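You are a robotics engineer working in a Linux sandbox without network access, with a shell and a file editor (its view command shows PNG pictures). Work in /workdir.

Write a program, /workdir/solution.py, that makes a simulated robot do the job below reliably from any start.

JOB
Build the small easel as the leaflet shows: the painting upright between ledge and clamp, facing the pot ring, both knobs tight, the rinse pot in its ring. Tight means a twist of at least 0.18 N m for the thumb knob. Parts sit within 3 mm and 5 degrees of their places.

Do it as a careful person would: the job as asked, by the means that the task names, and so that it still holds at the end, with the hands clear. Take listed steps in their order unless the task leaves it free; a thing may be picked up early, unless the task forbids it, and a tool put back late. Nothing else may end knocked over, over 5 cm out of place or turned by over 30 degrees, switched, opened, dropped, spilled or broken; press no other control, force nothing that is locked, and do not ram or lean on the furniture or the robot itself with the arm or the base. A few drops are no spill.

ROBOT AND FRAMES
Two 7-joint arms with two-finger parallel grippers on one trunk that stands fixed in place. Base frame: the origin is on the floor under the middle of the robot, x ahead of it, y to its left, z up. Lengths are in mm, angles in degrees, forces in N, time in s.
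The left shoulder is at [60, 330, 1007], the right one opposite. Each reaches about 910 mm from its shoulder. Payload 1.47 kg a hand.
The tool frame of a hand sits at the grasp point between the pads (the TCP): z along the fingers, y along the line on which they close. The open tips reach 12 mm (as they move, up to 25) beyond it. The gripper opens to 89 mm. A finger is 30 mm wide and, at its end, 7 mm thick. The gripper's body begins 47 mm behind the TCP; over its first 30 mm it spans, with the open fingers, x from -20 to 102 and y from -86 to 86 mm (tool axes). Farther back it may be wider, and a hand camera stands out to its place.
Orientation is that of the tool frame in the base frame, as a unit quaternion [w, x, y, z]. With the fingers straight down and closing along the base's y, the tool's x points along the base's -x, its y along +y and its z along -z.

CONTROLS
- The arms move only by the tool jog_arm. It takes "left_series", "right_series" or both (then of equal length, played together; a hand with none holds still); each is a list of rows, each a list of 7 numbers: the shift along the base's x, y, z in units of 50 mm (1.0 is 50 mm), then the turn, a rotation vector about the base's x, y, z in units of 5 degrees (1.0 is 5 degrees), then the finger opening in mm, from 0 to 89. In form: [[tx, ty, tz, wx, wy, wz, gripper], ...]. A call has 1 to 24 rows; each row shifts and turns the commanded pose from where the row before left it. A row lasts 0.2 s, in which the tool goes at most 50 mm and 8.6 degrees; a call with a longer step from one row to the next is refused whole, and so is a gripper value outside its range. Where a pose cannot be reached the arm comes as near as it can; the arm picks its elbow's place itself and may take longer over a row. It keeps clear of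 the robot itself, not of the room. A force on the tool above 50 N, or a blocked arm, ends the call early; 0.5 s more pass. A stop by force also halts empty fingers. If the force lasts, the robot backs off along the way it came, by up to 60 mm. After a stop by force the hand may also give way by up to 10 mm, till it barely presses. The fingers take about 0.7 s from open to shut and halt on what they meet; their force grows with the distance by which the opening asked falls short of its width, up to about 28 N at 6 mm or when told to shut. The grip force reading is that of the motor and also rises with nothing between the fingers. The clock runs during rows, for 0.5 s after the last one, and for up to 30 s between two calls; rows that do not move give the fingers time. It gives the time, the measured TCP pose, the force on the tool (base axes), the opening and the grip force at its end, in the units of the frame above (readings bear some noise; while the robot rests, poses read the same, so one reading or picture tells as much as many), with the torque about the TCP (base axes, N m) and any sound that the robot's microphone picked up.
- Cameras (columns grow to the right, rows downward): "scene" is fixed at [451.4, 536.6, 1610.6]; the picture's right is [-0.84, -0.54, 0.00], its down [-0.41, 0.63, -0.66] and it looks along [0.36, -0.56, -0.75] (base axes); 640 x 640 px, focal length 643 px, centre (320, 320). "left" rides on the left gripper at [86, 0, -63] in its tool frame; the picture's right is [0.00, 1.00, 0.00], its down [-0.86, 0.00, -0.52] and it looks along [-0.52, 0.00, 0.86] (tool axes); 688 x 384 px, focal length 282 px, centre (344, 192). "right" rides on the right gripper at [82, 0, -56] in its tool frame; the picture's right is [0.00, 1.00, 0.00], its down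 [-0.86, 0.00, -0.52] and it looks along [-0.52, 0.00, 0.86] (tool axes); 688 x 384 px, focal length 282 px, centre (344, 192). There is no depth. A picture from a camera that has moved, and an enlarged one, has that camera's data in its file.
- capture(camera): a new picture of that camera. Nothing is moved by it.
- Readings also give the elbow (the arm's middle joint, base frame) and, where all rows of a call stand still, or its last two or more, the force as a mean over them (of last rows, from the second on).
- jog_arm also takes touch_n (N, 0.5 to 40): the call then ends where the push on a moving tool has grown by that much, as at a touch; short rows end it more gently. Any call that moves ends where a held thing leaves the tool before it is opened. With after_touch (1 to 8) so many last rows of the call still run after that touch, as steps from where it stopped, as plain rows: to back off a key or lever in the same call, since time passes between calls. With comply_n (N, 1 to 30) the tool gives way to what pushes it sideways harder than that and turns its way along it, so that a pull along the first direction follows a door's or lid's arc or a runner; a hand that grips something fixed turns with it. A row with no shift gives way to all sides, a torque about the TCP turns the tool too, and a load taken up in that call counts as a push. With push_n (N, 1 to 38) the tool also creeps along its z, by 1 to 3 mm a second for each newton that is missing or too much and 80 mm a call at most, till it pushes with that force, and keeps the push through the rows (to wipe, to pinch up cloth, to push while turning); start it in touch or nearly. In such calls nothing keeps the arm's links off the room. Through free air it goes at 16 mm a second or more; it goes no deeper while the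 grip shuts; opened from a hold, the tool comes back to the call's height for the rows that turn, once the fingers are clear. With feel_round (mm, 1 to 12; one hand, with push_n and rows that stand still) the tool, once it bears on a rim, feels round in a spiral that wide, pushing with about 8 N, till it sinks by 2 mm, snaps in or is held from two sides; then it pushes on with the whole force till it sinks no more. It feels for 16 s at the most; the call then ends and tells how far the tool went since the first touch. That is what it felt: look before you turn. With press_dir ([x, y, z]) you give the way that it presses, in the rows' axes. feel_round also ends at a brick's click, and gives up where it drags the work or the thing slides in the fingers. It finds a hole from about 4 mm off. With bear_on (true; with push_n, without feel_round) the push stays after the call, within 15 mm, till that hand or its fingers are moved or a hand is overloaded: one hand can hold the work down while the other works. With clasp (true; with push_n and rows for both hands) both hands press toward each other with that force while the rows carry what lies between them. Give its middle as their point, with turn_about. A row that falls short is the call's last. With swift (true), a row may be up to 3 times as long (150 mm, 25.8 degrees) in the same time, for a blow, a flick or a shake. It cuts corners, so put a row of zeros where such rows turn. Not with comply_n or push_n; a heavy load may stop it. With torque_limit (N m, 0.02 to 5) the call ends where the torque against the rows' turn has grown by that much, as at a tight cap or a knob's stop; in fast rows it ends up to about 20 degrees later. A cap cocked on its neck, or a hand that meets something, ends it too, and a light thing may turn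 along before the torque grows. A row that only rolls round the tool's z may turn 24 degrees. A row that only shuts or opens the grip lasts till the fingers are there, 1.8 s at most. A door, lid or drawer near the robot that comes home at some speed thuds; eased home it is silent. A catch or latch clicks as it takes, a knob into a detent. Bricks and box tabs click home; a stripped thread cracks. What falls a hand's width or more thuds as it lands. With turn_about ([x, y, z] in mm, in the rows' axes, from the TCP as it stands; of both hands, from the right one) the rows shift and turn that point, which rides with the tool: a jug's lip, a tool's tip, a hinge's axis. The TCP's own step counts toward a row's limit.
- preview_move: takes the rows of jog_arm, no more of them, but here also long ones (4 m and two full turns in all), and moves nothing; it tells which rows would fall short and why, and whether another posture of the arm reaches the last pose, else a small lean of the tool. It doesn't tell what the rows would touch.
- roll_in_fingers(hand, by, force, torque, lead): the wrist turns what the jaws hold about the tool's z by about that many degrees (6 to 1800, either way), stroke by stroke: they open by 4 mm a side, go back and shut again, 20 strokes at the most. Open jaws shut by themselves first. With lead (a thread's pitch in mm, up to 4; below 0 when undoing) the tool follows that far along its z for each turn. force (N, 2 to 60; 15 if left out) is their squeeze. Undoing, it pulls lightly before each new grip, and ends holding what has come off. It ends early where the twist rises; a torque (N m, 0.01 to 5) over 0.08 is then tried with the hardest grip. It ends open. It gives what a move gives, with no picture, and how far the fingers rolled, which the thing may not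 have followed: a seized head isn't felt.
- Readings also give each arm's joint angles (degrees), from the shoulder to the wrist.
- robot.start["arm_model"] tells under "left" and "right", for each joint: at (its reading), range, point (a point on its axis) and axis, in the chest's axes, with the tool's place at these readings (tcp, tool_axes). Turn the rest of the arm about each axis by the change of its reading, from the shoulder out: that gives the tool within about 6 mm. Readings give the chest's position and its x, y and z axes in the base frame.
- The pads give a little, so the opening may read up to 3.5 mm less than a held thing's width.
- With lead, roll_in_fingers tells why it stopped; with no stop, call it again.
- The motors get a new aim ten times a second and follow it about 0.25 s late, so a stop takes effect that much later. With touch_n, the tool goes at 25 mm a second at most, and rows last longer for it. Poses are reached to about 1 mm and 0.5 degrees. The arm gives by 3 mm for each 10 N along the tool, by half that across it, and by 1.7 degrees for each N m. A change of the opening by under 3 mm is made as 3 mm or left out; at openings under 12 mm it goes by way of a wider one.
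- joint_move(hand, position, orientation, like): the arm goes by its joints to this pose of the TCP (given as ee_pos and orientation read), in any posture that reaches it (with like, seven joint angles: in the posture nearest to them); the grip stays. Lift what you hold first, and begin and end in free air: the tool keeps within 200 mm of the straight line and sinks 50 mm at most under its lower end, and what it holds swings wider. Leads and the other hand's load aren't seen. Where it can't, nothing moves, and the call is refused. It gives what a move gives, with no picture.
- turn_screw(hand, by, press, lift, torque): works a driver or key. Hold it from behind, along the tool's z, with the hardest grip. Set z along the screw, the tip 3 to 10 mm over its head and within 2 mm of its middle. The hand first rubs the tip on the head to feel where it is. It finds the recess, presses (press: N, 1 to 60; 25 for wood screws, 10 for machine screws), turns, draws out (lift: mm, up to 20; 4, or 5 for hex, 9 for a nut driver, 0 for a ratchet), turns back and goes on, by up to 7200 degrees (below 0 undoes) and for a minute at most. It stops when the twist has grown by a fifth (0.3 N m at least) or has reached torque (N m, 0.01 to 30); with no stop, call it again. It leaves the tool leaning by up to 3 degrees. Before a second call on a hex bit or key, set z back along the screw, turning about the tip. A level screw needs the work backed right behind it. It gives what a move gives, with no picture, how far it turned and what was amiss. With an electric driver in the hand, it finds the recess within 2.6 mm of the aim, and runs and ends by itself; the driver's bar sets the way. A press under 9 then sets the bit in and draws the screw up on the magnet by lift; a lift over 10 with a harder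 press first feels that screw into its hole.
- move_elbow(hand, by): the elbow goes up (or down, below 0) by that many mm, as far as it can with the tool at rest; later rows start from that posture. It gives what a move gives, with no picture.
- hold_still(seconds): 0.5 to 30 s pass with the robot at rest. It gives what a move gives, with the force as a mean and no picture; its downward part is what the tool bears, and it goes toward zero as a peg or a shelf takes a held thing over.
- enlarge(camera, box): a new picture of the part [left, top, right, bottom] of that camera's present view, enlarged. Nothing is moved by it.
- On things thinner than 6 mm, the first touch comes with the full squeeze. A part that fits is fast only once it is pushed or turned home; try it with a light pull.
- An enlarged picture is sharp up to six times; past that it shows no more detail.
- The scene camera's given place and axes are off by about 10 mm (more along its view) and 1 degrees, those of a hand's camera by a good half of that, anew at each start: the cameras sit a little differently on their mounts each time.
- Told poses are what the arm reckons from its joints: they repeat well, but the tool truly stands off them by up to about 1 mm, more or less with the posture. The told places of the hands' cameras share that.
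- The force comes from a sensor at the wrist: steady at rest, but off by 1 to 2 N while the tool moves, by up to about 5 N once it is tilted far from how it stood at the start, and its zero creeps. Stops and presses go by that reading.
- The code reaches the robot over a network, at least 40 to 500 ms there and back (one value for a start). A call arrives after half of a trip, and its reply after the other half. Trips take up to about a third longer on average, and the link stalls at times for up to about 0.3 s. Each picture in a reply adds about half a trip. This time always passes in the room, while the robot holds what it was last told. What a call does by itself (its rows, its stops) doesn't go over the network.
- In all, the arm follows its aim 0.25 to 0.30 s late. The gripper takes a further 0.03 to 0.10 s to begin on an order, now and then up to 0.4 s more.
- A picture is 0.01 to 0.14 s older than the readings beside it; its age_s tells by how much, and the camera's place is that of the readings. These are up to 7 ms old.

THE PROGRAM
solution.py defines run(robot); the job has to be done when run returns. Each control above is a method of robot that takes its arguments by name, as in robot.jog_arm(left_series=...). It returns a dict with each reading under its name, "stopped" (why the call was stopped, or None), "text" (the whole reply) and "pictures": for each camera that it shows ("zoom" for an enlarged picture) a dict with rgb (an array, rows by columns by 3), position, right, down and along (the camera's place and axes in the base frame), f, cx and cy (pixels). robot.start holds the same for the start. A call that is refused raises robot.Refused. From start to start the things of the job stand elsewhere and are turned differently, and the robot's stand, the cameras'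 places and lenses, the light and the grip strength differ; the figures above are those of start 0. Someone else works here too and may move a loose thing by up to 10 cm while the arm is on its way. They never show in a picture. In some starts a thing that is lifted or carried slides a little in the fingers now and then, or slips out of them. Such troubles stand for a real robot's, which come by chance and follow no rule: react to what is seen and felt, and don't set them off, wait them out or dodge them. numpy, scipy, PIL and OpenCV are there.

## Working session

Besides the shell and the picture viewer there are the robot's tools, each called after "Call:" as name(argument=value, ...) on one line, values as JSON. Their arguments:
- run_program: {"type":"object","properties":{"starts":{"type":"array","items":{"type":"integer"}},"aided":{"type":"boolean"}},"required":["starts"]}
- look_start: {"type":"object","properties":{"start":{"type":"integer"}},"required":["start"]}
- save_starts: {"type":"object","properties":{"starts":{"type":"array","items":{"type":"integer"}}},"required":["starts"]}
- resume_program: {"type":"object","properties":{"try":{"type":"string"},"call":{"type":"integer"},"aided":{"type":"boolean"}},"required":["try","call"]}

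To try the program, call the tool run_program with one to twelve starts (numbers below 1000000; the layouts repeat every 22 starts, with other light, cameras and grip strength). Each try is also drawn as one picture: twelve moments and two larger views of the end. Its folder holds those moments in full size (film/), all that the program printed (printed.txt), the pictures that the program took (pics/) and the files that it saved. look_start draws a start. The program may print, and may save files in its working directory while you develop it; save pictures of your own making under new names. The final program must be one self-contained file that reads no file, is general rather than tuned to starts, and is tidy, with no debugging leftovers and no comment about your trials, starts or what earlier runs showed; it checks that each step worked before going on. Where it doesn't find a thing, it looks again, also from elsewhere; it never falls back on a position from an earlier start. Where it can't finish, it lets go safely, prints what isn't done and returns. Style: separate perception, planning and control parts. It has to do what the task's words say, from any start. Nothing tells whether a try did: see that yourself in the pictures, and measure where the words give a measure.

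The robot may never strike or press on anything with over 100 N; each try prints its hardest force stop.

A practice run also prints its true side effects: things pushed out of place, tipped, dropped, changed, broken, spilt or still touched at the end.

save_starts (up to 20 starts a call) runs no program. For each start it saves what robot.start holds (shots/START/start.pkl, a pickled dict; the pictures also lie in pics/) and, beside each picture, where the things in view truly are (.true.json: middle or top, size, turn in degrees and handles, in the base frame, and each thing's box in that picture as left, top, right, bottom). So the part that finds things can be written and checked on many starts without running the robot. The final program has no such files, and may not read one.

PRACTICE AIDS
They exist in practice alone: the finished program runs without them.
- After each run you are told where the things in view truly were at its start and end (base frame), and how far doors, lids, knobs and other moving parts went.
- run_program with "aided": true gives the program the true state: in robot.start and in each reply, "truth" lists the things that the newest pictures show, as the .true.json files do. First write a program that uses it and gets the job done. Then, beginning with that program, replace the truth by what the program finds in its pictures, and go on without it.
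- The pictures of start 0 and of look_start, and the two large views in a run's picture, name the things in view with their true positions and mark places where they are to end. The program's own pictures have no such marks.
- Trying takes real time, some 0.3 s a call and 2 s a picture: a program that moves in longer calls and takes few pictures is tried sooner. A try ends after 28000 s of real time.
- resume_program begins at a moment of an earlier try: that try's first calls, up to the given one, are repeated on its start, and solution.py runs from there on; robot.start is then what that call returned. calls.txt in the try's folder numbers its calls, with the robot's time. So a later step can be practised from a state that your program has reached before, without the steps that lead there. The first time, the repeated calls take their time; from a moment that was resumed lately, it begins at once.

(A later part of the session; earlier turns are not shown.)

```bash
cd /workdir/dev; cat src/20_robot.py src/25_world.py src/30_perception.py
```

```text
# ======================================================================================
# Robot model: kinematics and the room that an arm takes up
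# ======================================================================================
HANDS = ("left", "right")
OTHER = dict(left="right", right="left")
JOINT_LOW = np.array([-175, -116, -175, -3, -175, -95, -175.])
JOINT_HIGH = np.array([175, 118, 175, 181, 175, 178, 175.])
EASY_LOW = np.array([-100, -60, -90, 40, -150, -70, -150.])      # postures that are preferred
EASY_HIGH = np.array([100, 85, 90, 145, 150, 105, 150.])
LINKS = np.array([[0, 0, 0], [0, 0, 293], [52.5, 0, 0], [-77.5, 0, 342.5], [0, 0, 0],
                  [-76, 0, 97], [0, 0, 149.8]])
TOOL_AXES = np.diag([-1., -1, 1])
FULL_GAP = 89.


def about(axis, radians):
    """Rotation matrices about the y (1) or z (2) axis."""
    i, j = (axis + 1) % 3, (axis + 2) % 3
    R = np.zeros(np.shape(radians) + (3, 3))
    R[..., i, i] = R[..., j, j] = np.cos(radians)
    R[..., j, i] = np.sin(radians)
    R[..., i, j] = -R[..., j, i]
    R[..., axis, axis] = 1
    return R


def finger_tip(gap):
    """How far the finger tips reach beyond the TCP at this opening."""
    return np.sqrt(55. ** 2 - (gap / 2 - 9) ** 2) - 30


def finger_boxes(gap):
    tip, y = finger_tip(gap), gap / 2
    return [box((-x, side * y0, z0), (x, side * y1, z1)) for side in (-1, 1)
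            for x, y0, y1, z0, z1 in ((16, y, y + 7, tip - 42, tip),
                                      (10, y + 7, y + 14, tip - 42, tip - 9),
                                      (16, y + 2, y + 24, -55, tip - 40),
                                      (8, y + 20, max(y + 44, 60), -85, tip - 50))]


class Arm:
    """One arm with its hand and camera: its model and its last known state."""

    def __init__(self, name, model, chest, lens):
        self.name = name
        self.shoulder = np.add(chest, model["point"][0])
        self.sense = np.sign(model["axis"][0][2])    # the arms are mirror images
        self.told_lens = lens       # camera pose in the tool frame, as told
        self.lens_error = np.eye(4)
        self.q = self.T = self.force = None
        self.gap = FULL_GAP
        self.held, self.in_hand = None, None    # a thing and its pose in the tool frame

    @property
    def lens(self):
        return self.told_lens @ self.lens_error

    def forward(self, q):
        """Tool poses, and the joints' points and frames, for joint angles (..., 7)."""
        q = np.radians(q)
        R, p = np.eye(3), np.broadcast_to(self.shoulder, q.shape[:-1] + (3,))
        points, frames = [], []
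        for j in range(7):
            R = R @ (about(1, q[..., j]) if j % 2 else about(2, self.sense * q[..., j]))
            points.append(p)
            frames.append(R)
            p = p + R @ LINKS[j]
        T = np.zeros(q.shape[:-1] + (4, 4))
        T[..., :3, :3], T[..., :3, 3], T[..., 3, 3] = R @ TOOL_AXES, p, 1
        return T, np.stack(points, -2), np.stack(frames, -3)

    def inverse(self, T):
        """Postures that reach the tool pose T, one set for each angle of the last joint."""
        q7 = np.radians(np.arange(-170, 171, 2.5))
        R6 = T[:3, :3] @ TOOL_AXES @ about(2, -self.sense * q7)
        reach = T[:3, 3] - R6 @ (LINKS[5] + LINKS[6]) - self.shoulder
        upper, fore = LINKS[1] + LINKS[2], LINKS[3]
        bend = ((reach ** 2).sum(1) - upper @ upper - fore @ fore) / (2 * norm(upper) * norm(fore))
        ok = np.abs(bend) < 1
        q7, R6, reach = q7[ok], R6[ok], reach[ok]
        q4 = np.arccos(bend[ok]) + np.arctan2(upper[0], upper[2]) - np.arctan2(fore[0], fore[2])
        in6 = np.einsum("nij,ni->nj", R6, reach)
        lean = (about(1, -q4) @ upper + fore)[:, 2] / np.hypot(in6[:, 0], in6[:, 2])
        found = []
        for wrist, shoulder in itertools.product((1, -1), repeat=2):
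            q6 = np.arctan2(-in6[:, 0], in6[:, 2]) + wrist * np.arccos(np.clip(lean, -1, 1))
            R5 = R6 @ about(1, -q6)
            in5 = np.einsum("nij,ni->nj", R5, reach)
            q5 = np.arctan2(in5[:, 1], -in5[:, 0])
            R3 = R5 @ about(2, -q5) @ about(1, -q4)
            q1 = np.arctan2(shoulder * R3[:, 1, 2], shoulder * R3[:, 0, 2])
            q2 = shoulder * np.arccos(np.clip(R3[:, 2, 2], -1, 1))
            q3 = np.arctan2(shoulder * R3[:, 2, 1], -shoulder * R3[:, 2, 0])
            s = self.sense
            q = np.degrees(np.stack([s * q1, q2, s * q3, q4, s * q5, q6, q7], 1))
            q[:, 5] = (q[:, 5] + 180) % 360 - 180
            found.append(q[(np.abs(lean) <= 1) & ((q > JOINT_LOW) & (q < JOINT_HIGH)).all(1)])
        return np.concatenate(found)

    def follow(self, q, goal, rounds=4):
        """Moves postures (n, 7) by the least change to a nearby pose; also tells which arrive."""
        for k in range(rounds + 1):
            T, points, frames = self.forward(q)
            D = goal[:3, :3] @ T[:, :3, :3].transpose(0, 2, 1)
            spin = (D - D.transpose(0, 2, 1))[:, (2, 0, 1), (1, 2, 0)] / 2
            error = np.c_[(goal[:3, 3] - T[:, :3, 3]) / 300, spin]
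            if k == rounds:
                return q, norm(error, axis=1) < .004
            axes = np.stack([frames[:, j, :, 1] if j % 2 else self.sense * frames[:, j, :, 2]
                             for j in range(7)], 1)
            J = np.concatenate([np.cross(axes, T[:, None, :3, 3] - points) / 300, axes], 2)
            gain = np.linalg.solve(J.transpose(0, 2, 1) @ J + 1e-3 * np.eye(6), error[..., None])
            q = q + np.degrees(J @ gain)[..., 0]

    def hand_balls(self, gap):
        """Balls (x, y, z, radius) that cover the hand, in the tool frame."""
        tip, y = finger_tip(gap), gap / 2
        balls = []
        for s in (-1, 1):
            balls += [(x, s * (y + 3.5), tip - z, 3.5)
                      for x in (-12.5, -4, 4, 12.5) for z in (3.5, 12, 22, 34)]
            balls += [(x, s * (y + 8), tip - z, 6) for x in (-5, 5) for z in (15, 26)]
            balls += [(0, s * (y + 14), tip - 46, 16), (0, s * (y + 28), tip - 62, 14),
                      (0, s * max(y + 30, 46), -68, 13), (0, s * 26, -70, 25),
                      (0, s * 20, -98, 31), (0, s * 12, -130, 39), (0, s * 12, -168, 42)]
            balls += [(13 * s, v, -57, 10) for v in (-40, -20, 0, 20, 40)]
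            balls += [(-42, 7 * s, z, 14) for z in (-94, -112)]
        camera = apply(self.lens, (0, 0, -20))
        balls += [(*camera, 22), (0, 0, -205, 46), (0, 0, -240, 52)]
        balls += [(*(camera + t * (np.array([35, 0, -125]) - camera)), 9) for t in (.4, .6, .8)]
        return np.array(balls, float)

    def link_balls(self, q):
        """Balls (..., n, 4) that cover the arm from the shoulder to the wrist."""
        _, points, frames = self.forward(q)
        spots = [(1, (0, 0, z), 70) for z in (0, 100, 200)] + [(3, (0, 0, 0), 75)]
        spots += [(3, (-77.5, 0, z), 58) for z in (60, 130, 200, 270)]
        spots += [(5, (0, y, 0), 55) for y in (-25, 25)] + [(5, (-45, 0, 10), 52)]
        joint, offset, radius = (np.array(column) for column in zip(*spots))
        centres = points[..., joint, :] + (frames[..., joint, :, :] @ offset[..., None])[..., 0]
        return np.concatenate([centres, np.broadcast_to(radius[:, None], centres.shape[:-1] + (1,))],
                              -1)

    def load_balls(self):
        """The hand and what it holds, in the tool frame."""
        hand = self.hand_balls(self.gap)
        return np.vstack([hand, carried(self.in_hand, self.held.shape.balls)]) if self.held else hand

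    def balls(self):
        """The arm, its hand and what it holds, where they now are."""
        return np.vstack([self.link_balls(self.q), carried(self.T, self.load_balls())])


class World:
    """What the program believes about the arms, the table and the things on it."""

    def __init__(self, arms):
        self.arms = arms
        self.things = []
        self.table_edge = 480.
        self.lens_errors = {camera: np.eye(4) for camera in HANDS + ("scene",)}
        self.table_colours = {}

    def all(self, kind):
        return [thing for thing in self.things if thing.kind == kind]

    def one(self, kind):
        return self.all(kind)[0]

    def boxes(self, without=()):
        """Boxes round all that a hand has to keep off."""
        held = [arm.held for arm in self.arms.values()]
        table = box((self.table_edge - 15, -1000, TABLE_Z - 300), (1500, 1000, TABLE_Z))
        trunk = box((-250, -420, 0), (150, 420, 980))
        bounds = [box((-250, -1000, 0), (1500, -670, 2000)), box((400, 650, 0), (1500, 1000, 1100))]
        return [table, trunk] + bounds + [b for thing in self.things
                                          if thing not in without and thing not in held
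                                          for b in thing.boxes()]

    def solids(self, without=()):
        """Boxes that can hide a thing from a camera."""
        return [(thing.T @ B, half) for thing in self.things if thing not in without
                for B, half in thing.shape.solids]

    def robot_screens(self, camera):
        """Boxes and balls for the parts of the robot that can block a camera's view."""
        boxes, balls = [], []
        for arm in self.arms.values():
            boxes += [(arm.T @ B, half + 1) for B, half in finger_boxes(arm.gap)]
            body = arm.hand_balls(arm.gap)
            body = body[(body[:, 2] < -50) & ((body[:, 0] < 30) | (arm.name != camera))]
            balls += [carried(arm.T, body), arm.link_balls(arm.q)]
        return boxes, np.vstack(balls)


# ======================================================================================
# Perception: part models are matched to the edges and colours in the pictures
# ======================================================================================
class Freedom:
    """An unknown small shift and turn, with the size that each of its six parts may have."""

    def __init__(self, *sizes):
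        self.sizes, self.x = np.maximum(sizes, 1e-3), np.zeros(6)


class Posed:
    """A pose that rides on freedoms; each acts in the axes of the frame given with it."""

    def __init__(self, T, *links):
        self.first, self.links = T, list(links)

    @property
    def T(self):
        T = self.first
        for freedom, F in self.links:
            T = F @ twist(freedom.x) @ inv(F) @ T
        return T


class Model(Posed):
    """A thing whose pose is being fitted."""

    def __init__(self, thing, *links):
        super().__init__(thing.T, *links)
        self.thing, self.shape = thing, thing.shape


def on_table(thing, shift_size, turn_size):
    """A model that may slide and turn on the table."""
    return Model(thing, (Freedom(shift_size, shift_size, .3, .2, .2, turn_size), pose(thing.middle)))


def camera_pose(picture):
    u, _, vt = np.linalg.svd(np.array([picture["right"], picture["down"], picture["along"]]).T)
    return pose(picture["position"], u @ vt)


class View(Posed):
    """A picture, its camera's pose, and what of the robot was in the way."""

    def __init__(self, picture, camera, world):
        self.camera, self.told = camera, camera_pose(picture)
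        super().__init__(self.told @ world.lens_errors[camera])
        self.rgb = np.asarray(picture["rgb"], np.float32)
        self.size = np.array(self.rgb.shape[1::-1])
        self.f, self.centre = picture["f"], np.array([picture["cx"], picture["cy"]]) - .5
        self.image = cv2.GaussianBlur(np.sqrt(self.rgb + 8), (0, 0), .8)
        self.boxes, self.balls = world.robot_screens(camera)
        self.table_colour = world.table_colours.get(camera)
        self.depth = max(self.told[2, 3] - TABLE_Z, 200)    # of what is looked at
        self.maps = {}

    def project(self, points):
        """Pixels of points in the base frame, and their depths."""
        T = self.T
        local = (points - T[:3, 3]) @ T[:3, :3]
        depth = np.maximum(local[..., 2], 1.)
        return local[..., :2] / depth[..., None] * self.f + self.centre, depth

    def shows(self, points, border=3):
        pixels, depth = self.project(points)
        return (depth > 20) & ((pixels > border) & (pixels < self.size - 1 - border)).all(-1)

    def read(self, maps, layer, pixels):
        u, v = np.moveaxis(np.clip(pixels + .5, 0, self.size - 1).astype(int), -1, 0)
        return maps[layer, v, u]

    def measure_table(self):
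        """The table's colour in this picture, or None if it shows too little of it."""
        points = np.mgrid[500:900:8, -550:450:8, TABLE_Z:TABLE_Z + 1].reshape(3, -1).T
        points = points[self.shows(points)]
        points = points[~hidden(points, self.T[:3, 3], self.boxes, self.balls)]
        if len(points) < 900:
            return None
        colours = self.read(self.rgb[None], 0, self.project(points)[0])
        level = colours.sum(1)
        return np.median(colours[level > np.percentile(level, 25)], 0)

    def tints(self):
        ratio = np.log((cv2.GaussianBlur(self.rgb, (0, 0), 1.2) / self.table_colour) + .06) - .06
        return ratio @ np.array([[1 / 3, 1, 0], [1 / 3, -1, -1], [1 / 3, 0, 1]], np.float32)

    def paint_maps(self):
        """For each paint, how well each pixel goes with it."""
        if "paint" not in self.maps:
            tints = self.tints()
            misfit = np.array([(((tints - mean) / spread) ** 2).sum(-1)
                               for mean, spread in PAINTS.values()], np.float32)
            likely = (1 + misfit / 6) ** -3
            self.maps["paint"] = likely / (likely.max(0) + .01)
        return self.maps["paint"]

    def edge_maps(self, slack):
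        """For eight directions, how strong an edge lies within `slack` pixels of each pixel."""
        if "edges" not in self.maps:
            gx, gy = (cv2.Sobel(self.image, cv2.CV_32F, k, 1 - k, scale=1 / 8) for k in (1, 0))
            xx, xy, yy = (gx * gx).sum(-1), (gx * gy).sum(-1), (gy * gy).sum(-1)
            strength = np.clip((np.sqrt(xx + yy) - .06) / .25, 0, 1)
            across = np.arctan2(2 * xy, xx - yy)
            self.maps["edges"] = [strength * np.maximum(0, -np.cos(across - k * np.pi / 4)) ** 2
                                  for k in range(8)]
        slack = int(np.clip(round(slack), 1, 14))
        if slack not in self.maps:
            disc = cv2.getStructuringElement(cv2.MORPH_ELLIPSE, (slack // 2 * 2 + 1,) * 2)
            self.maps[slack] = np.array([cv2.GaussianBlur(cv2.dilate(m, disc), (0, 0), slack / 2)
                                         for m in self.maps["edges"]])
        return self.maps[slack]

    def is_free(self, pixels):
        """Which pixels lie in the picture and are not taken up by the robot."""
        if "free" not in self.maps:
            v, u = np.mgrid[2:self.size[1]:4, 2:self.size[0]:4]
            rays = np.c_[(np.c_[u.ravel(), v.ravel()] - self.centre) / self.f, np.ones(u.size)]
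            T = self.T
            far = T[:3, 3] + unit(rays) @ T[:3, :3].T * self.depth
            free = ~hidden(far, T[:3, 3], self.boxes, self.balls).reshape(u.shape)
            free = cv2.erode(free.astype(np.uint8), np.ones((3, 3), np.uint8))
            free = cv2.resize(free, tuple(self.size), interpolation=cv2.INTER_NEAREST) > 0
            self.maps["free"] = np.pad(free[2:-2, 2:-2], 2)[None]
        return self.read(self.maps["free"], 0, pixels)


def outline(edges, T, eye):
    """Edge samples for poses (..., 4, 4): their points and tangents, and which face the eye."""
    R = np.swapaxes(T[..., :3, :3], -1, -2)
    to_eye = unit(((eye - T[..., None, :3, 3]) @ T[..., :3, :3]) - edges[:, :3])
    facing = np.maximum((edges[:, 6:9] * to_eye).sum(-1), (edges[:, 9:12] * to_eye).sum(-1)) > .12
    points = edges[:, :3] + edges[:, 12:] * unit(to_eye[..., (1, 0, 2)] * [-1, 1, 0])
    return points @ R + T[..., None, :3, 3], edges[:, 3:6] @ R, facing | (edges[:, 12] != 0)


def solids_of(shape, T):
    return [(T @ B, half) for B, half in shape.solids]


def in_sight(view, shape, T, screens):
    """Which edge samples of a shape at the pose T the view shows."""
    eye = view.T[:3, 3]
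    points, _, seen = outline(shape.edges, T, eye)
    seen &= view.shows(points)
    seen[seen] = ~hidden(points[seen], eye, view.boxes + screens + solids_of(shape, T), view.balls)
    return seen


def find_edges(view, points, tangents, reach):
    """Looks across each sample for an edge within `reach` mm.

    Gives the direction looked in, how many pixels off the edge lies, and how clear it is.
    """
    pixels, depth = view.project(points)
    along = unit(view.project(points + tangents)[0] - pixels)
    across = along[:, ::-1] * [-1, 1]
    span = np.clip(reach * view.f / depth, 2, 40)[:, None]
    steps = np.arange(-int(span.max()) - 2, int(span.max()) + 2.1, .5)
    profile = 0
    for k in (-2, 0, 2):
        at = pixels[:, None] + across[:, None] * steps[:, None] + k * along[:, None]
        profile += cv2.remap(view.image, at.astype(np.float32), None, cv2.INTER_LINEAR,
                             borderMode=cv2.BORDER_REPLICATE) / 3
    slope, steps = norm(profile[:, 2:] - profile[:, :-2], axis=2), steps[1:-1]
    inner = slope[:, 1:-1]
    peaks = (inner >= slope[:, :-2]) & (inner > slope[:, 2:]) & (np.abs(steps[1:-1]) <= span)
    merit = peaks * np.minimum(inner, 1.2) * np.exp(-.85 * (steps[1:-1] / span) ** 2)
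    k, row = merit.argmax(1) + 1, np.arange(len(points))
    a, b, c = slope[row, k - 1], slope[row, k], slope[row, k + 1]
    off = steps[k] + np.clip(.25 * (a - c) / np.minimum(a - 2 * b + c, -1e-6), -.5, .5)
    return across, off, np.clip((b - .12) / .3, 0, 1) * (merit.max(1) > 0)


def fit(views, models, screens=(), reaches=(4, 2.5, 1.5, 1, .8)):
    """Adjusts the freedoms of views and models till the models' edges lie on the pictures' edges.

    Each model gets `seen`, the number of its samples in sight, and `support`, the share of them
    that have an edge; each freedom gets `doubt`, what is left of its sizes.
    """
    freedoms = list({id(f): f for item in [*views, *models] for f, _ in item.links}.values())
    column = {id(f): slice(6 * k, 6 * k + 6) for k, f in enumerate(freedoms)}
    stiffness = np.concatenate([f.sizes for f in freedoms]) ** -2.
    for reach in reaches:
        poses, rows = [model.T for model in models], []
        for model, T in zip(models, poses):
            others = list(screens) + [b for m, P in zip(models, poses) if m is not model
                                      for b in solids_of(m.shape, P)]
            model.seen = model.support = 0
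            for view in views:
                seen, C = in_sight(view, model.shape, T, others), view.T
                if not seen.any():
                    continue
                points, tangents, _ = outline(model.shape.edges[seen], T, C[:3, 3])
                across, off, clear = find_edges(view, points, tangents, reach)
                pixels, depth = view.project(points)
                pull = np.c_[across, -(across * (pixels - view.centre)).sum(1) / view.f] @ C[:3, :3].T
                scale = depth / view.f      # mm to a pixel
                J = np.zeros((len(points), len(stiffness)))
                for sign, links in ((1, model.links), (-1, view.links)):
                    for freedom, F in links:
                        lever = np.radians(np.cross(points - F[:3, 3], pull))
                        J[:, column[id(freedom)]] += sign * np.c_[pull @ F[:3, :3], lever @ F[:3, :3]]
                noise = np.hypot(.25, .4 * scale)
                rows.append(np.c_[J, off * scale, clear, noise])
                model.seen += len(points)
                model.support += (clear * (np.abs(off * scale) < 2.2 * noise)).sum()
            model.support /= max(model.seen, 1)
        if not rows:
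            rows = [np.ones((1, len(stiffness) + 3)) * np.r_[0 * stiffness, 0, 0, 1]]
        rows = np.concatenate(rows)
        J, (off, clear, noise) = rows[:, :-3], rows[:, -3:].T
        x, step = np.concatenate([f.x for f in freedoms]), np.zeros(len(stiffness))
        for _ in range(6):
            width = np.maximum(noise, reach / 4)
            weight = clear / (1 + ((off - J @ step) / width) ** 2) / (6 * noise ** 2)
            information = J.T @ (J * weight[:, None]) + np.diag(stiffness)
            step = np.linalg.solve(information, J.T @ (weight * off) - stiffness * x)
        doubt = np.sqrt(np.diag(np.linalg.inv(information)))
        for freedom in freedoms:
            freedom.x = freedom.x + step[column[id(freedom)]]
            freedom.doubt = doubt[column[id(freedom)]]
```

```bash
cd /workdir/dev; cat src/32_search.py src/40_planning.py src/45_ways.py src/50_control.py
```

```text
def some(rows, most):
    return rows[np.linspace(0, len(rows) - 1, min(most, len(rows))).round().astype(int)]


def paint_match(views, shape, poses, most=40):
    """For poses (n, 4, 4), how well the colours of the shape's lit faces agree with the pictures."""
    skin = shape.skin
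    lit = (skin[:, 3:6] @ poses[0, 2, :3] > .4) | (skin[:, 6] == list(PAINTS).index("red"))
    skin, R = some(skin[lit], most), poses[:, :3, :3].transpose(0, 2, 1)
    points, normals = skin[:, :3] @ R + poses[:, None, :3, 3], skin[:, 3:6] @ R
    total, count = np.full(len(poses), .3), np.ones(len(poses))
    for view in views if len(skin) else []:
        pixels = view.project(points)[0]
        seen = view.is_free(pixels) & (((view.T[:3, 3] - points) * normals).sum(-1) > 0)
        total += (view.read(view.paint_maps(), skin[:, 6].astype(int), pixels) * seen).sum(1)
        count += seen.sum(1)
    return total / count


def edge_match(views, samples, poses, slack):
    """For poses (n, 4, 4), how well each view's edge samples lie on edges, to `slack` mm."""
    total, count = np.zeros(len(poses)), np.zeros(len(poses))
    for view, edges in zip(views, samples):
        if len(edges):
            points, tangents, facing = outline(edges, poses, view.T[:3, 3])
            pixels, depth = view.project(points)
            along = view.project(points + tangents)[0] - pixels
            layer = np.round(np.arctan2(along[..., 1], along[..., 0]) * 8 / np.pi).astype(int) % 8
            seen = facing & view.is_free(pixels)
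            maps = view.edge_maps(slack * view.f / np.median(depth[:, 0]))
            total += (view.read(maps, layer, pixels) * seen).sum(1)
            count += seen.sum(1)
    return total / (count + .08 * max(map(len, samples)) + 1)


def jittered(poses, axes, pivot, sizes, n, chance):
    """Each pose and n - 1 others near it, shifted along the axes and turned about its pivot."""
    x = chance.normal(size=(len(poses), n, 6)) * sizes
    x[:, 0] = 0
    x, poses = x.reshape(-1, 6), np.repeat(poses, n, 0)
    spot = poses[:, :3, :3] @ pivot + poses[:, :3, 3] + x[:, :3] @ axes.T
    spin = Rotation.from_rotvec(np.radians(x[:, 3:]) @ axes.T).as_matrix()
    poses[:, :3, :3] = spin @ poses[:, :3, :3]
    poses[:, :3, 3] = spot - poses[:, :3, :3] @ pivot
    return poses


def best_apart(poses, scores, pivot, most, distance):
    """The numbers of the best poses that are not alike."""
    order = np.argsort(-scores)[:40 * most]
    marks = np.c_[poses[order, :3, :3] @ pivot + poses[order, :3, 3],
                  poses[order, :3, :3].reshape(-1, 9) * 25]
    kept, left = [], np.ones(len(order), bool)
    while left.any() and len(kept) < most:
        k = left.argmax()
        kept.append(order[k])
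        left &= norm(marks - marks[k], axis=1) > distance
    return kept


def climb(score, poses, axes, pivot, sizes, slack, tries):
    """Improves each of the poses by ever smaller chance steps; gives them with their scores."""
    chance = np.random.default_rng(1)
    for share in (1, .65, .4, .25, .15):
        near = jittered(poses, axes, pivot, np.multiply(sizes, share), tries, chance)
        scores = score(near, max(slack * share, .8)).reshape(len(poses), tries)
        poses = near[scores.argmax(1) + tries * np.arange(len(poses))]
    return poses, scores.max(1)


def round_shape(shape):
    return len(shape.same) >= 16


def candidates(views, shape, rest, spots, most, height=TABLE_Z):
    """The likeliest poses, best first, of a shape that lies in one way on one of the spots."""
    upright = abs(rest[2, 2]) > .99
    period = 360 / (sum(S[2, 2] > 0 for S in shape.same) if upright else 1)
    step = np.clip(900 / shape.radius, 7.5, 22.5)
    turns = np.array([turn(Z, yaw) @ rest for yaw in np.arange(0, period - 1, step)])
    poses = moved(turns[None], np.c_[spots, np.full(len(spots), height)][:, None]).reshape(-1, 4, 4)
    upward = shape.edges[(shape.edges[:, 6:9] + shape.edges[:, 9:12]) @ rest[2, :3] > -1.5]

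    def score(poses, slack, n=90):
        edges = edge_match(views, [some(upward, n)] * len(views), poses, slack)
        return edges * (.15 + paint_match(views, shape, poses, n // 3))

    poses = poses[np.argsort(-paint_match(views, shape, poses, 9))[:max(len(poses) // 7, 3000)]]
    scores = score(poses, 7, 44)
    poses = poses[best_apart(poses, scores, shape.middle, 10 * most, 14)]
    poses, scores = climb(score, poses, np.eye(3), shape.middle, (5, 5, 0, 0, 0, step / 2), 5, 14)
    return poses[best_apart(poses, scores, shape.middle, most, 12)]


Find = namedtuple("Find", "score thing")


def finds(views, kind, spots, screens=(), rests=1, most=4, height=TABLE_Z):
    """Where a part may lie on the table, best first, each with a score from 0 to 1."""
    shape, found = SHAPES[kind], []
    for k, rest in enumerate(shape.rests[:rests]):
        for T in candidates(views, shape, rest, spots, most, height):
            model = on_table(Thing(kind, T), 4, 4)
            fit(views, [model], screens, (3, 2, 1.2))
            paint = paint_match(views, shape, model.T[None])[0]
            score = model.support * min(1, .3 + paint) * model.seen / (model.seen + 8)
            found.append(Find(score - .04 * bool(k), Thing(kind, model.T)))
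    return sorted(found, key=lambda find: -find.score)


def grid(lo, hi, step=9.):
    return np.mgrid[lo[0]:hi[0]:step, lo[1]:hi[1]:step].reshape(2, -1).T


def overlap(a, b):
    """Whether two things would take up the same room."""
    return min(clearance(carried(a.T, a.shape.balls), b.boxes()),
               clearance(carried(b.T, b.shape.balls), a.boxes())) < -4
# ======================================================================================
# Planning: grasps, postures and free ways
# ======================================================================================
Grasp = namedtuple("Grasp", "T width cost")             # T: the tool in the part's frame
Route = namedtuple("Route", "poses postures out cost")  # in to a seat, then out by the shift `out`
Move = namedtuple("Move", "arm grasp seat pick place cost")
OPEN_TO_PICK, OPEN_TO_LEAVE = 22., 14.      # the fingers open this much beyond a part's width
LIFT = 55.


class Seat:
    """A pose that a part has or is to get, and the way into it as shifts from that pose."""

    def __init__(self, T, way=None, straight=False):
        self.T, self.on_table = T, way is None
        self.way = [Z * LIFT] if way is None else way
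        self.straight = straight    # the tool has to point along the part's axis

    def turned(self, S):
        return Seat(self.T @ S, None if self.on_table else self.way, self.straight)

    def shifts(self, spacing=45.):
        return spread(self.way + [np.zeros(3)], spacing)


def spread(points, spacing):
    """Points along a broken line, its corners included."""
    return np.array([points[0]] + [a + (b - a) * t for a, b in zip(points, points[1:]) for t in
                                   np.linspace(0, 1, int(norm(b - a) / spacing) + 2)[1:]])


def padded(balls):
    """Balls with a margin that grows with their size: the fingers are known best."""
    return balls + np.clip(balls[..., 3:] * .3, 1.5, 12) * [0, 0, 0, 1]


def strain(q):
    """How awkward postures are."""
    beyond = np.maximum(0, np.maximum(EASY_LOW - q, q - EASY_HIGH))
    return ((beyond / 13) ** 2).sum(-1) + (q[..., 2] / 90) ** 2 + (q[..., 4] / 200) ** 2


def stretch_cost(arm, T):
    """A quick guess at the strain of tool poses, from the wrist's distance alone."""
    axis = T[..., :3, 2]
    v = arm.shoulder - T[..., :3, 3] + (LINKS[5, 2] + LINKS[6, 2]) * axis
    far = np.hypot((v * axis).sum(-1), norm(np.cross(v, axis), axis=-1) + LINKS[5, 0])
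    cost = (np.maximum(far - 600, 0) / 25) ** 2 + (np.maximum(330 - far, 0) / 40) ** 2
    return np.where(far < 646, cost, np.inf)


def grasps_of(shape, arm, grips=None):
    """The ways to hold a part, rated by how much of the pads bears and how far from its middle."""
    grasps = []
    for axis, width, points in grips or shape.grips:
        tip = finger_tip(width)
        around = frame((0, 0, 0), Z if abs(axis[2]) < .9 else X, axis)
        aims = [around[:3, :3] @ heading(angle) for angle in np.arange(0, 360, 7.5)]
        T = np.array([frame((0, 0, 0), side * axis, aim) for aim in aims for side in (-1, 1)])
        T = np.concatenate([moved(T, point - (tip - depth) * T[:, :3, 2])
                            for point in points for depth in (-4, 0, 4, 8, 13)])
        pads = np.array([(x, 0, tip - z, 0) for x in np.arange(-14, 15, 2)
                         for z in np.arange(1, 32, 2)], float)
        spots = carried(T, pads)[..., :3]
        bears = box_distances(spots, shape.boxes).min(-1) < 0
        count = np.maximum(bears.sum(1), 1)
        lever = norm((spots * bears[..., None]).sum(1) / count[:, None] - shape.middle, axis=1)
        aside = (pads[:, 0] * bears).sum(1) / count
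        cost = (1 + (lever / 70) ** 2) * 100 / count + (aside / 8) ** 2
        body = arm.hand_balls(width)
        free = clearance(carried(T, padded(body[body[:, 2] < tip - 45])), shape.boxes) > 0
        grasps += [Grasp(T[k], width, cost[k]) for k in np.flatnonzero(free & (count >= 28))]
    return grasps


class Planner:
    """Works out where the arms can go in the world as it is believed to be."""

    def __init__(self, world):
        self.world = world
        self.known_grasps = {}
        self.chance = np.random.default_rng(0)

    def grasps(self, thing):
        if thing.kind not in self.known_grasps:
            self.known_grasps[thing.kind] = grasps_of(thing.shape, self.world.arms["left"])
        return self.known_grasps[thing.kind]

    def ways_out(self, seat, T):
        """Shifts by which open hands at the poses T might leave a seat."""
        up = np.broadcast_to(unit(seat.way[-1]), T[..., :3, 2].shape)
        if seat.on_table:
            return [up * LIFT]
        back = -T[..., :3, 2]
        aside = back - up * (back * up).sum(-1, keepdims=True)
        return [back * 60, unit(unit(aside) + .5 * up) * 65]

    def rate_hands(self, arm, thing, seat, grasps):
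        """For each grasp, a guess at the cost of the hand at a seat, and its best way out."""
        others = self.world.boxes(without=[thing])
        everything = others + thing.boxes(seat.T)
        T = seat.T @ np.array([grasp.T for grasp in grasps])
        widths = np.array([grasp.width for grasp in grasps])
        shifts = seat.shifts(25.)
        cost = stretch_cost(arm, moved(T[:, None], shifts[[0, -1]])).max(1)
        cost[T[:, 2, 2] > .3] = np.inf
        if seat.straight:
            cost[T[:, :3, 2] @ seat.T[:3, 2] > -.999] = np.inf
        outs = np.zeros((len(T), 3))
        for width in set(widths):
            shut = padded(arm.hand_balls(width))
            opened = padded(arm.hand_balls(width + (OPEN_TO_PICK if seat.on_table else OPEN_TO_LEAVE)))
            left = np.flatnonzero(np.isfinite(cost) & (widths == width))
            room = np.full(len(T), 99.)
            for balls, v, boxes in [(shut, shifts[-1], others), (opened, shifts[-1], everything)] + [
                    (shut, v, others) for v in shifts[:-1]]:
                if len(left):
                    room[left] = np.minimum(room[left], clearance(carried(moved(T[left], v), balls), boxes))
                    cost[left[room[left] < 0]] = np.inf
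                    left = left[room[left] >= 0]
            best = np.full(len(left), -np.inf)
            for out in self.ways_out(seat, T[left]) if len(left) else []:
                gaps = [clearance(carried(moved(T[left], out * t), opened), everything)
                        for t in (.2, .45, .7, 1)]
                usable = (np.min(gaps, 0) >= 0) & np.isfinite(stretch_cost(arm, moved(T[left], out)))
                better = usable & (gaps[-1] > best)
                best[better], outs[left[better]] = gaps[-1][better], out[better]
            cost[left] += np.where(best > 4, .5 / (1 + room[left]), np.inf)
        return cost, outs

    def chain(self, arm, poses, near=None, start=None):
        """The best postures along tool poses, and their cost; None where there are none."""
        def worth(q):
            return strain(q) + (0 if near is None else (np.abs(q - near).max(-1) / 160) ** 2)
        q = arm.inverse(poses[0]) if start is None else np.array([start])
        q = q[np.argsort(worth(q))[:60:5]]
        if not len(q):
            return None
        chains, fine = [], np.ones(len(q), bool)
        for T in poses:
            q, arrived = arm.follow(q, T)
            fine &= arrived & ((q > JOINT_LOW + 4) & (q < JOINT_HIGH - 4)).all(1) & (q[:, 3] > 27)
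            if not fine.any():
                return None
            chains.append(q)
        chains = np.stack(chains, 1)[fine]
        room = clearance(padded(arm.link_balls(chains))[..., 3:, :], self.world.boxes()).min(1)
        cost = worth(chains[:, 0]) / 2 + strain(chains).max(1) / 2 + 8 / (4 + np.maximum(room, 0))
        cost[(room < 0) | (chains[:, 0, 3] > 150) | (chains[:, 0, 5] > 120)] = np.inf
        return (chains[cost.argmin()], cost.min()) if np.isfinite(cost.min()) else None

    def route(self, arm, seat, G, out, near=None, start=None):
        """The postures for going into a seat, with the tool at G in the part's frame, and out."""
        poses = moved(seat.T @ G, np.vstack([seat.shifts(), out / 2, out]))
        found = self.chain(arm, poses, near, start)
        return found and Route(poses, found[0], out, found[1])

    def options(self, thing, seat, arms=None):
        """Every (cost, arm, grasp number, seat, way out) that suits the hand at a seat."""
        grasps, found = self.grasps(thing), []
        for arm in arms or self.world.arms.values():
            cost, outs = self.rate_hands(arm, thing, seat, grasps)
            found += [(cost[k] + grasps[k].cost, arm, k, outs[k]) for k in np.flatnonzero(np.isfinite(cost))]
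        return sorted(found, key=lambda option: option[0])

    def direct_move(self, thing, seat, origin=None, arms=None, enough=8):
        """The best way to bring a part into a seat with one grasp, or None."""
        grasps, origin = self.grasps(thing), Seat(thing.T if origin is None else origin)
        pairs = []
        for arm in arms or self.world.arms.values():
            picks = self.options(thing, origin, [arm])[:400]
            for S in thing.shape.same if picks else []:
                goal = seat.turned(S)
                if goal.T[:3, 2] @ seat.T[:3, 2] < 0 and thing.kind not in ("spacer", "rail"):
                    continue
                cost, outs = self.rate_hands(arm, thing, goal, [grasps[p[2]] for p in picks])
                pairs += [(picks[k][0] + cost[k], arm, grasps[picks[k][2]], goal, picks[k][3], outs[k])
                          for k in np.flatnonzero(np.isfinite(cost))]
        moves, tried = [], []
        for guess, arm, grasp, goal, up, out in sorted(pairs, key=lambda pair: pair[0]):
            ends = np.r_[(origin.T @ grasp.T)[:3, :3].ravel(), (goal.T @ grasp.T)[:3, :3].ravel(),
                         grasp.T[:3, 3] / 150, arm.sense]
            if tried and norm(np.array(tried) - ends, axis=1).min() < .2:
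                continue
            tried.append(ends)
            pick = self.route(arm, origin, grasp.T, up)
            place = pick and self.route(arm, goal, grasp.T, out, near=pick.postures[-1])
            if place:
                moves.append(Move(arm, grasp, goal, pick, place, guess + pick.cost + place.cost))
            if len(moves) >= enough or len(tried) >= 60:
                break
        return min(moves, key=lambda move: move.cost, default=None)

    def room(self, arm, q):
        """The least gap that an arm and its load have in the postures q (n, 7)."""
        hand = carried(arm.forward(q)[0], arm.load_balls())
        balls = np.concatenate([arm.link_balls(q)[:, 3:], hand], 1)
        other = self.world.arms[OTHER[arm.name]].balls()
        return np.minimum(clearance(balls, self.world.boxes()),
                          gap_between(balls[:, balls[0, :, 3] > 7], other[other[:, 3] > 7]) - 15)

    def via_postures(self, arm, ends, extra):
        """Postures to pass through: above and behind both ends, and some chosen by chance."""
        found = []
        for q in ends:
            T = arm.forward(q)[0]
            inward = unit((arm.shoulder - T[:3, 3]) * [1, 1, 0])
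            for v in (Z, Z + inward, inward + Z / 3, -T[:3, 2]):
                at = np.array([q])
                for distance in (40, 80, 130, 190, 260):
                    at, arrived = arm.follow(at, moved(T, unit(v) * distance))
                    if not arrived[0]:
                        break
                    found.append(at[0])
        mix = self.chance.uniform(0, 1, (extra, 1)) + self.chance.normal(0, .25, (extra, 7))
        found += list(ends[0] + (ends[1] - ends[0]) * mix + self.chance.normal(0, 16, (extra, 7))
                      + [0, -8, 0, 0, 0, 0, 0])
        q = np.array(found)
        q = q[((q > JOINT_LOW + 5) & (q < JOINT_HIGH - 5)).all(1) & (q[:, 5] < 118)
              & (q[:, 3] > 32) & (q[:, 3] < 150)]
        return q[self.room(arm, q) > 15]

    def leg_cost(self, arm, a, b, margin):
        """What a straight move in the joints costs beyond its length; infinite if it is not free."""
        t = np.linspace(0, 1, int(np.abs(b - a).max() / 1.5) + 3)[:, None]
        q = a + (b - a) * t
        T = arm.forward(q)[0]
        p, room = T[:, :3, 3], self.room(arm, q)
        wanted = np.minimum(margin, np.minimum(room[0] - 2 + .15 * norm(p - p[0], axis=1),
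                                               room[-1] - 2 + .15 * norm(p - p[-1], axis=1)))
        if ((room < wanted).any() or p[:, 2].min() < min(p[0, 2], p[-1, 2]) - 40
                or norm(p - p[0] - (p[-1] - p[0]) * t, axis=1).max() > 180):
            return np.inf
        cost = 2 * max(0, 30 - np.percentile(room, 30))
        if arm.held:    # should it slip, it is to land on the table, and from no great height
            load = (T @ arm.in_hand @ np.r_[arm.held.shape.middle, 1])[:, :3]
            cost += 2 * max(0, self.world.table_edge + 35 - load[:, 0].min())
            cost += .3 * max(0, load[:, 2].max() - max(load[0, 2], load[-1, 2]))
        return cost

    def way(self, arm, goal):
        """Postures that lead from where the arm is to the goal by free straight moves."""
        for extra, margin in ((40, 22), (120, 18), (260, 12)):
            q = np.vstack([arm.q, goal, self.via_postures(arm, [arm.q, goal], extra)])
            weights = 45 + norm((q[:, None] - q) * [1, 1, .8, .8, .5, .5, .3], axis=-1)
            checked = np.eye(len(q), dtype=bool)
            while checked.sum() < 900:
                before = dijkstra(np.where(np.isfinite(weights), weights, 0), indices=0,
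                                  return_predecessors=True)[1]
                if before[1] < 0:
                    break
                nodes = [1]
                while nodes[0]:
                    nodes.insert(0, before[nodes[0]])
                legs = [(i, j) for i, j in zip(nodes, nodes[1:]) if not checked[i, j]]
                if not legs:
                    return q[nodes[1:]]
                for i, j in legs:
                    weights[i, j] = weights[j, i] = weights[i, j] + self.leg_cost(arm, q[i], q[j], margin)
                    checked[i, j] = checked[j, i] = True
        raise Trouble(f"no free way for the {arm.name} arm")

    def aiming(self, arm, target, toward, distance, roll=0., dip=20.):
        """The tool pose whose camera sees the target from that side, `dip` off the tool's axis."""
        z = -unit(toward)
        up = Z if abs(z[2]) < .97 else unit((target - arm.shoulder) * [1, 1, 0])
        R = (frame((0, 0, 0), np.cross(z, up), z) @ turn(Z, roll) @ turn(Y, dip))[:3, :3]
        return pose(target - z * distance - R @ arm.lens[:3, 3], R)

    def posture_at(self, arm, T, room=25.):
        """A posture for the tool pose T that is clear of everything, with its cost; or None."""
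        if not np.isfinite(stretch_cost(arm, T)):
            return None
        found = self.chain(arm, [T], near=arm.q)
        return (found[0][0], found[1]) if found and self.room(arm, found[0])[0] > room else None


# ======================================================================================
# Control
# ======================================================================================
def tool_pose(reply, hand):
    w, x, y, z = reply[hand + "_orientation"]
    return pose(reply[hand + "_ee_pos"], Rotation.from_quat([x, y, z, w]).as_matrix())


class Control:
    """Sends orders to the robot and keeps the world's arms up to date."""

    def __init__(self, robot):
        self.robot, start = robot, robot.start
        self.world = World({
            hand: Arm(hand, start["arm_model"][hand], start["chest position"],
                      inv(tool_pose(start, hand)) @ camera_pose(start["pictures"][hand]))
            for hand in HANDS})
        self.planner = Planner(self.world)
        self.asked_gap = dict.fromkeys(HANDS, FULL_GAP)
        self.note(start)

    def note(self, reply):
        for hand, arm in self.world.arms.items():
            if hand + "_ee_pos" in reply:
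                arm.T, arm.q = tool_pose(reply, hand), np.array(reply[hand + "_joint angles"])
                arm.gap = float(np.clip(reply[hand + "_finger_gap"], 0, FULL_GAP))
                arm.force = np.array(reply[hand + "_wrist_force"])
                if arm.held:
                    arm.held.T = arm.T @ arm.in_hand

    def call(self, name, **arguments):
        try:
            reply = getattr(self.robot, name)(**arguments)
        except self.robot.Refused as refusal:
            raise Trouble(f"{name} refused: {refusal}") from None
        self.note(reply)
        return reply

    def go(self, arm, goal):
        """Moves an arm through free air to a posture."""
        if np.abs(goal - arm.q).max() > 1:
            for q in self.planner.way(arm, goal):
                self.swing(arm, q)

    def swing(self, arm, q):
        T = arm.forward(q)[0]
        x, y, z, w = Rotation.from_matrix(T[:3, :3]).as_quat()
        reply = self.call("joint_move", hand=arm.name, position=T[:3, 3].tolist(),
                          orientation=[w, x, y, z], like=q.tolist())
        if reply["stopped"]:
            raise Trouble(f"the {arm.name} arm was stopped: {reply['stopped']}")

    def rows(self, arm, rows, **options):
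        """Plays rows of (shift, turn, opening); tells why they were cut short, if they were."""
        for k in range(0, len(rows), 24):
            series = (np.array(rows[k:k + 24]) / [50, 50, 50, 5, 5, 5, 1]).tolist()
            reply = self.call("jog_arm", **{arm.name + "_series": series}, **options)
            if reply["stopped"]:
                return reply["stopped"]
        return None

    def glide(self, arm, *poses, pace=20., gap=None, **options):
        """Moves the tool along straight lines through the poses, `pace` mm to a row."""
        if gap is not None:
            self.asked_gap[arm.name] = float(np.clip(gap, 0, FULL_GAP))
        rows = []
        for A, B in zip((arm.T,) + poses, poses):
            step = step_between(A, B)
            n = int(max(norm(step[:3]) / pace, norm(step[3:]) / min(pace / 2, 7))) + 1
            rows += [np.r_[step / n, self.asked_gap[arm.name]]] * n
        return self.rows(arm, rows, **options)

    def grip(self, arm, gap):
        self.asked_gap[arm.name] = float(np.clip(gap, 0, FULL_GAP))
        self.rows(arm, [np.r_[np.zeros(6), self.asked_gap[arm.name]]])
```

```bash
cd /workdir/dev; cat off.py fake.py p1.py build.sh
```

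```text
# offline helpers: worlds from saved truth
import pickle, json, numpy as np, time
from sol import *
import sol
np.set_printoptions(precision=1, suppress=True, linewidth=170)
KIND={'easel base':'base','easel mast':'mast','spacer block':'spacer','canvas ledge':'ledge','balloon painting':'painting','canvas clamp':'clamp','head rail':'rail','rinse pot':'pot','thumb knob':'knob'}
def thing_from_truth(t):
    k=KIND[t['name']]; sh=SHAPES[k]; c=np.array(t['centre'],float)
    R=turn(Z,t['yaw'])
    if k=='mast': T=shift(c[0],c[1],TABLE_Z)@turn(Z,t['yaw']+90)@sh.rests[0]
    else: T=shift(c[0],c[1],TABLE_Z+(8 if k=='painting' else 0))@R@sh.rests[0]
    return Thing(k,T)
def truth(n):
    out=[]
    for cam in('scene','left','right'):
        for t in json.load(open(f'/workdir/shots/{n}/pics/000_{cam}.true.json'))['things']:
            if t['name'] in KIND and not any(o['name']==t['name'] and o['centre']==t['centre'] for o in out): out.append(t)
    return out
def qpose(r,h):
    q=r[h+'_orientation']; return pose(r[h+'_ee_pos'],Rotation.from_quat([*q[1:],q[0]]).as_matrix())
def campose(p):
    u,_,vt=np.linalg.svd(np.array([p['right'],p['down'],p['along']]).T); return pose(p['position'],u@vt)
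def world_of(n):
    s=pickle.load(open(f'/workdir/shots/{n}/start.pkl','rb')); arms={}
    for h in HANDS:
        T=qpose(s,h); a=Arm(h,s['arm_model'][h],s['chest position'],inv(T)@campose(s['pictures'][h])); a.q=np.array(s[h+'_joint angles']); a.T=T; arms[h]=a
    w=World(arms); w.things=[thing_from_truth(t) for t in truth(n)]
    for p in w.all('painting'): w.things.append(Thing('stand',p.T@shift(z=-8)))
    return w
import glob, cv2
def load_survey(path):
    d=pickle.load(open(path,'rb')); s=d['start']; arms={}; first={x['cam']:x for x in d['shots'][:3]}
    for h in HANDS: arms[h]=Arm(h,s['arm_model'][h],s['chest position'],inv(first[h]['T'][h])@campose(first[h]['pic']))
    w=World(arms); return w,d['shots']
def view_of(w,x):
    for h,a in w.arms.items(): a.q,a.T,a.gap=x['q'][h],x['T'][h],x['gap'][h]
    return View(x['pic'],x['cam'],w)
def draw(v,things,im=None,scale=1):
    im=cv2.resize(v.rgb.astype(np.uint8),None,fx=scale,fy=scale,interpolation=cv2.INTER_CUBIC) if im is None else im
    for t in things:
        scr=[b for o in things if o is not t for b in solids_of(o.shape,o.T)]
        seen=in_sight(v,t.shape,t.T,scr)
        for u in v.project(outline(t.shape.edges[seen],t.T,v.T[:3,3])[0])[0]:
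            u=(u+.5)*scale; cv2.circle(im,(int(u[0]),int(u[1])),1 if scale>1.4 else 0,(0,255,0),-1)
    return im
def montage(ims,n,path,size=None):
    if size: ims=[cv2.resize(i,(int(i.shape[1]*size/i.shape[0]),size),interpolation=cv2.INTER_AREA) for i in ims]
    H=max(i.shape[0] for i in ims); W=max(i.shape[1] for i in ims); out=np.zeros((H*-(-len(ims)//n),W*n,3),np.uint8)
    for k,i in enumerate(ims): out[k//n*H:k//n*H+i.shape[0],k%n*W:k%n*W+i.shape[1]]=i
    cv2.imwrite(path,out[...,::-1])
# kinematic stand-in for the robot, for offline checks of plans
from off import *
class Fake:
    class Refused(Exception): pass
    def __init__(s,n):
        s.start=pickle.load(open(f'/workdir/shots/{n}/start.pkl','rb')); s.w=world_of(n); s.t=0; s.n=0
        s.gap={h:89. for h in HANDS}; s.start['truth']=truth(n); s.width={h:0 for h in HANDS}
    def reply(s,**k):
        r=dict(stopped=None,text='',time=s.t,pictures=s.start['pictures'],truth=s.start['truth']); s.n+=1
        for h,a in s.w.arms.items():
            T=a.forward(a.q)[0]; x,y,z,w=Rotation.from_matrix(T[:3,:3]).as_quat()
            r.update({h+'_ee_pos':T[:3,3],h+'_orientation':[w,x,y,z],h+'_joint angles':a.q.copy(),h+'_finger_gap':max(s.gap[h],s.width[h]),h+'_wrist_force':[0,0,0],h+'_ft_torque':[0,0,0]})
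        r.update(k); return r
    def joint_move(s,hand,position,orientation,like):
        a=s.w.arms[hand]; s.t+=1.2+np.abs(a.q-like).max()/70; a.q=np.array(like); return s.reply()
    def jog_arm(s,left_series=None,right_series=None,**k):
        for h,rows in(('left',left_series),('right',right_series)):
            a=s.w.arms[h]
            for r in rows or []:
                T=a.forward(a.q)[0]; G=pose(T[:3,3]+np.array(r[:3])*50,twist(np.r_[0,0,0,np.array(r[3:6])*5])[:3,:3]@T[:3,:3])
                q,ok=a.follow(a.q[None],G); a.q=q[0]; s.gap[h]=r[6]; s.t+=max(.2,norm(r[:3])*2 if 'touch_n' in k else 0)
                if not ok[0]: print('jog falls short',h,a.q)
        s.t+=.6; return s.reply()
    def capture(s,camera): return s.reply()
    def hold_still(s,seconds): s.t+=seconds; return s.reply()
from off import *
import sys
def seats(B):
    M=B@MAST_FRAME; a=M[:3,2]; top=SHOULDER+22+6
    def on(x,z,y=0,**k): return Seat(M@shift(x,y,z),[a*(top-z+20),a*(top-z)],**k)
    return [('mast',Seat(M@shift(55,0,-33),[a*70,a*41])),('mast',Seat(M@shift(-55,0,-33),[a*70,a*41])),
      ('spacer',on(55,0)),('spacer',on(-55,0)),('ledge',on(0,26)),('painting',Seat(M@shift(0,-18,40),[a*35-M[:3,1]*25,a*15])),
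      ('clamp',on(0,164)),('rail',on(0,206)),('knob',on(55,220,straight=True)),('knob',on(-55,220,straight=True)),('pot',Seat(B@RING,[Z*45,Z*20]))]
x,y,yaw=map(float,sys.argv[1:4]); cache={}
for n in map(int,sys.argv[4:]):
    w=world_of(n); P=Planner(w); P.known_grasps=cache
    B=shift(x,y,TABLE_Z)@turn(Z,yaw); w.one('base').T=B; line=[]; t0=time.time()
    for kind,seat in seats(B):
        c=[t for t in w.all(kind) if not t.mounted]
        if not c: line.append(kind+':absent'); continue
        ms=[(P.direct_move(t,seat),t) for t in c]
        m,t=min(ms,key=lambda m:m[0].cost if m[0] else 1e9)
        if m: line.append(f'{kind}:{m.arm.name[0]}{m.cost:.1f}')
        else:
            o=P.options(t,seat); r=[(o_[1].name[0],P.route(o_[1],seat,P.grasps(t)[o_[2]].T,o_[3])) for o_ in o[:12]]; r=[(a,b.cost) for a,b in r if b]
            line.append(f'{kind}:--'+('(%s%.1f)'%min(r,key=lambda v:v[1]) if r else 'XX'))
        t.T=seat.T; t.mounted=True
    print(n,' '.join(line),round(time.time()-t0))
#!/bin/bash
# usage: build.sh [extra files appended]  -> ../solution.py and ./sol.py (importable, no extras)
cd /workdir/dev; cat src/*.py > sol.py; cat src/*.py "$@" > ../solution.py; python3 -m py_compile ../solution.py && wc -l ../solution.py
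```

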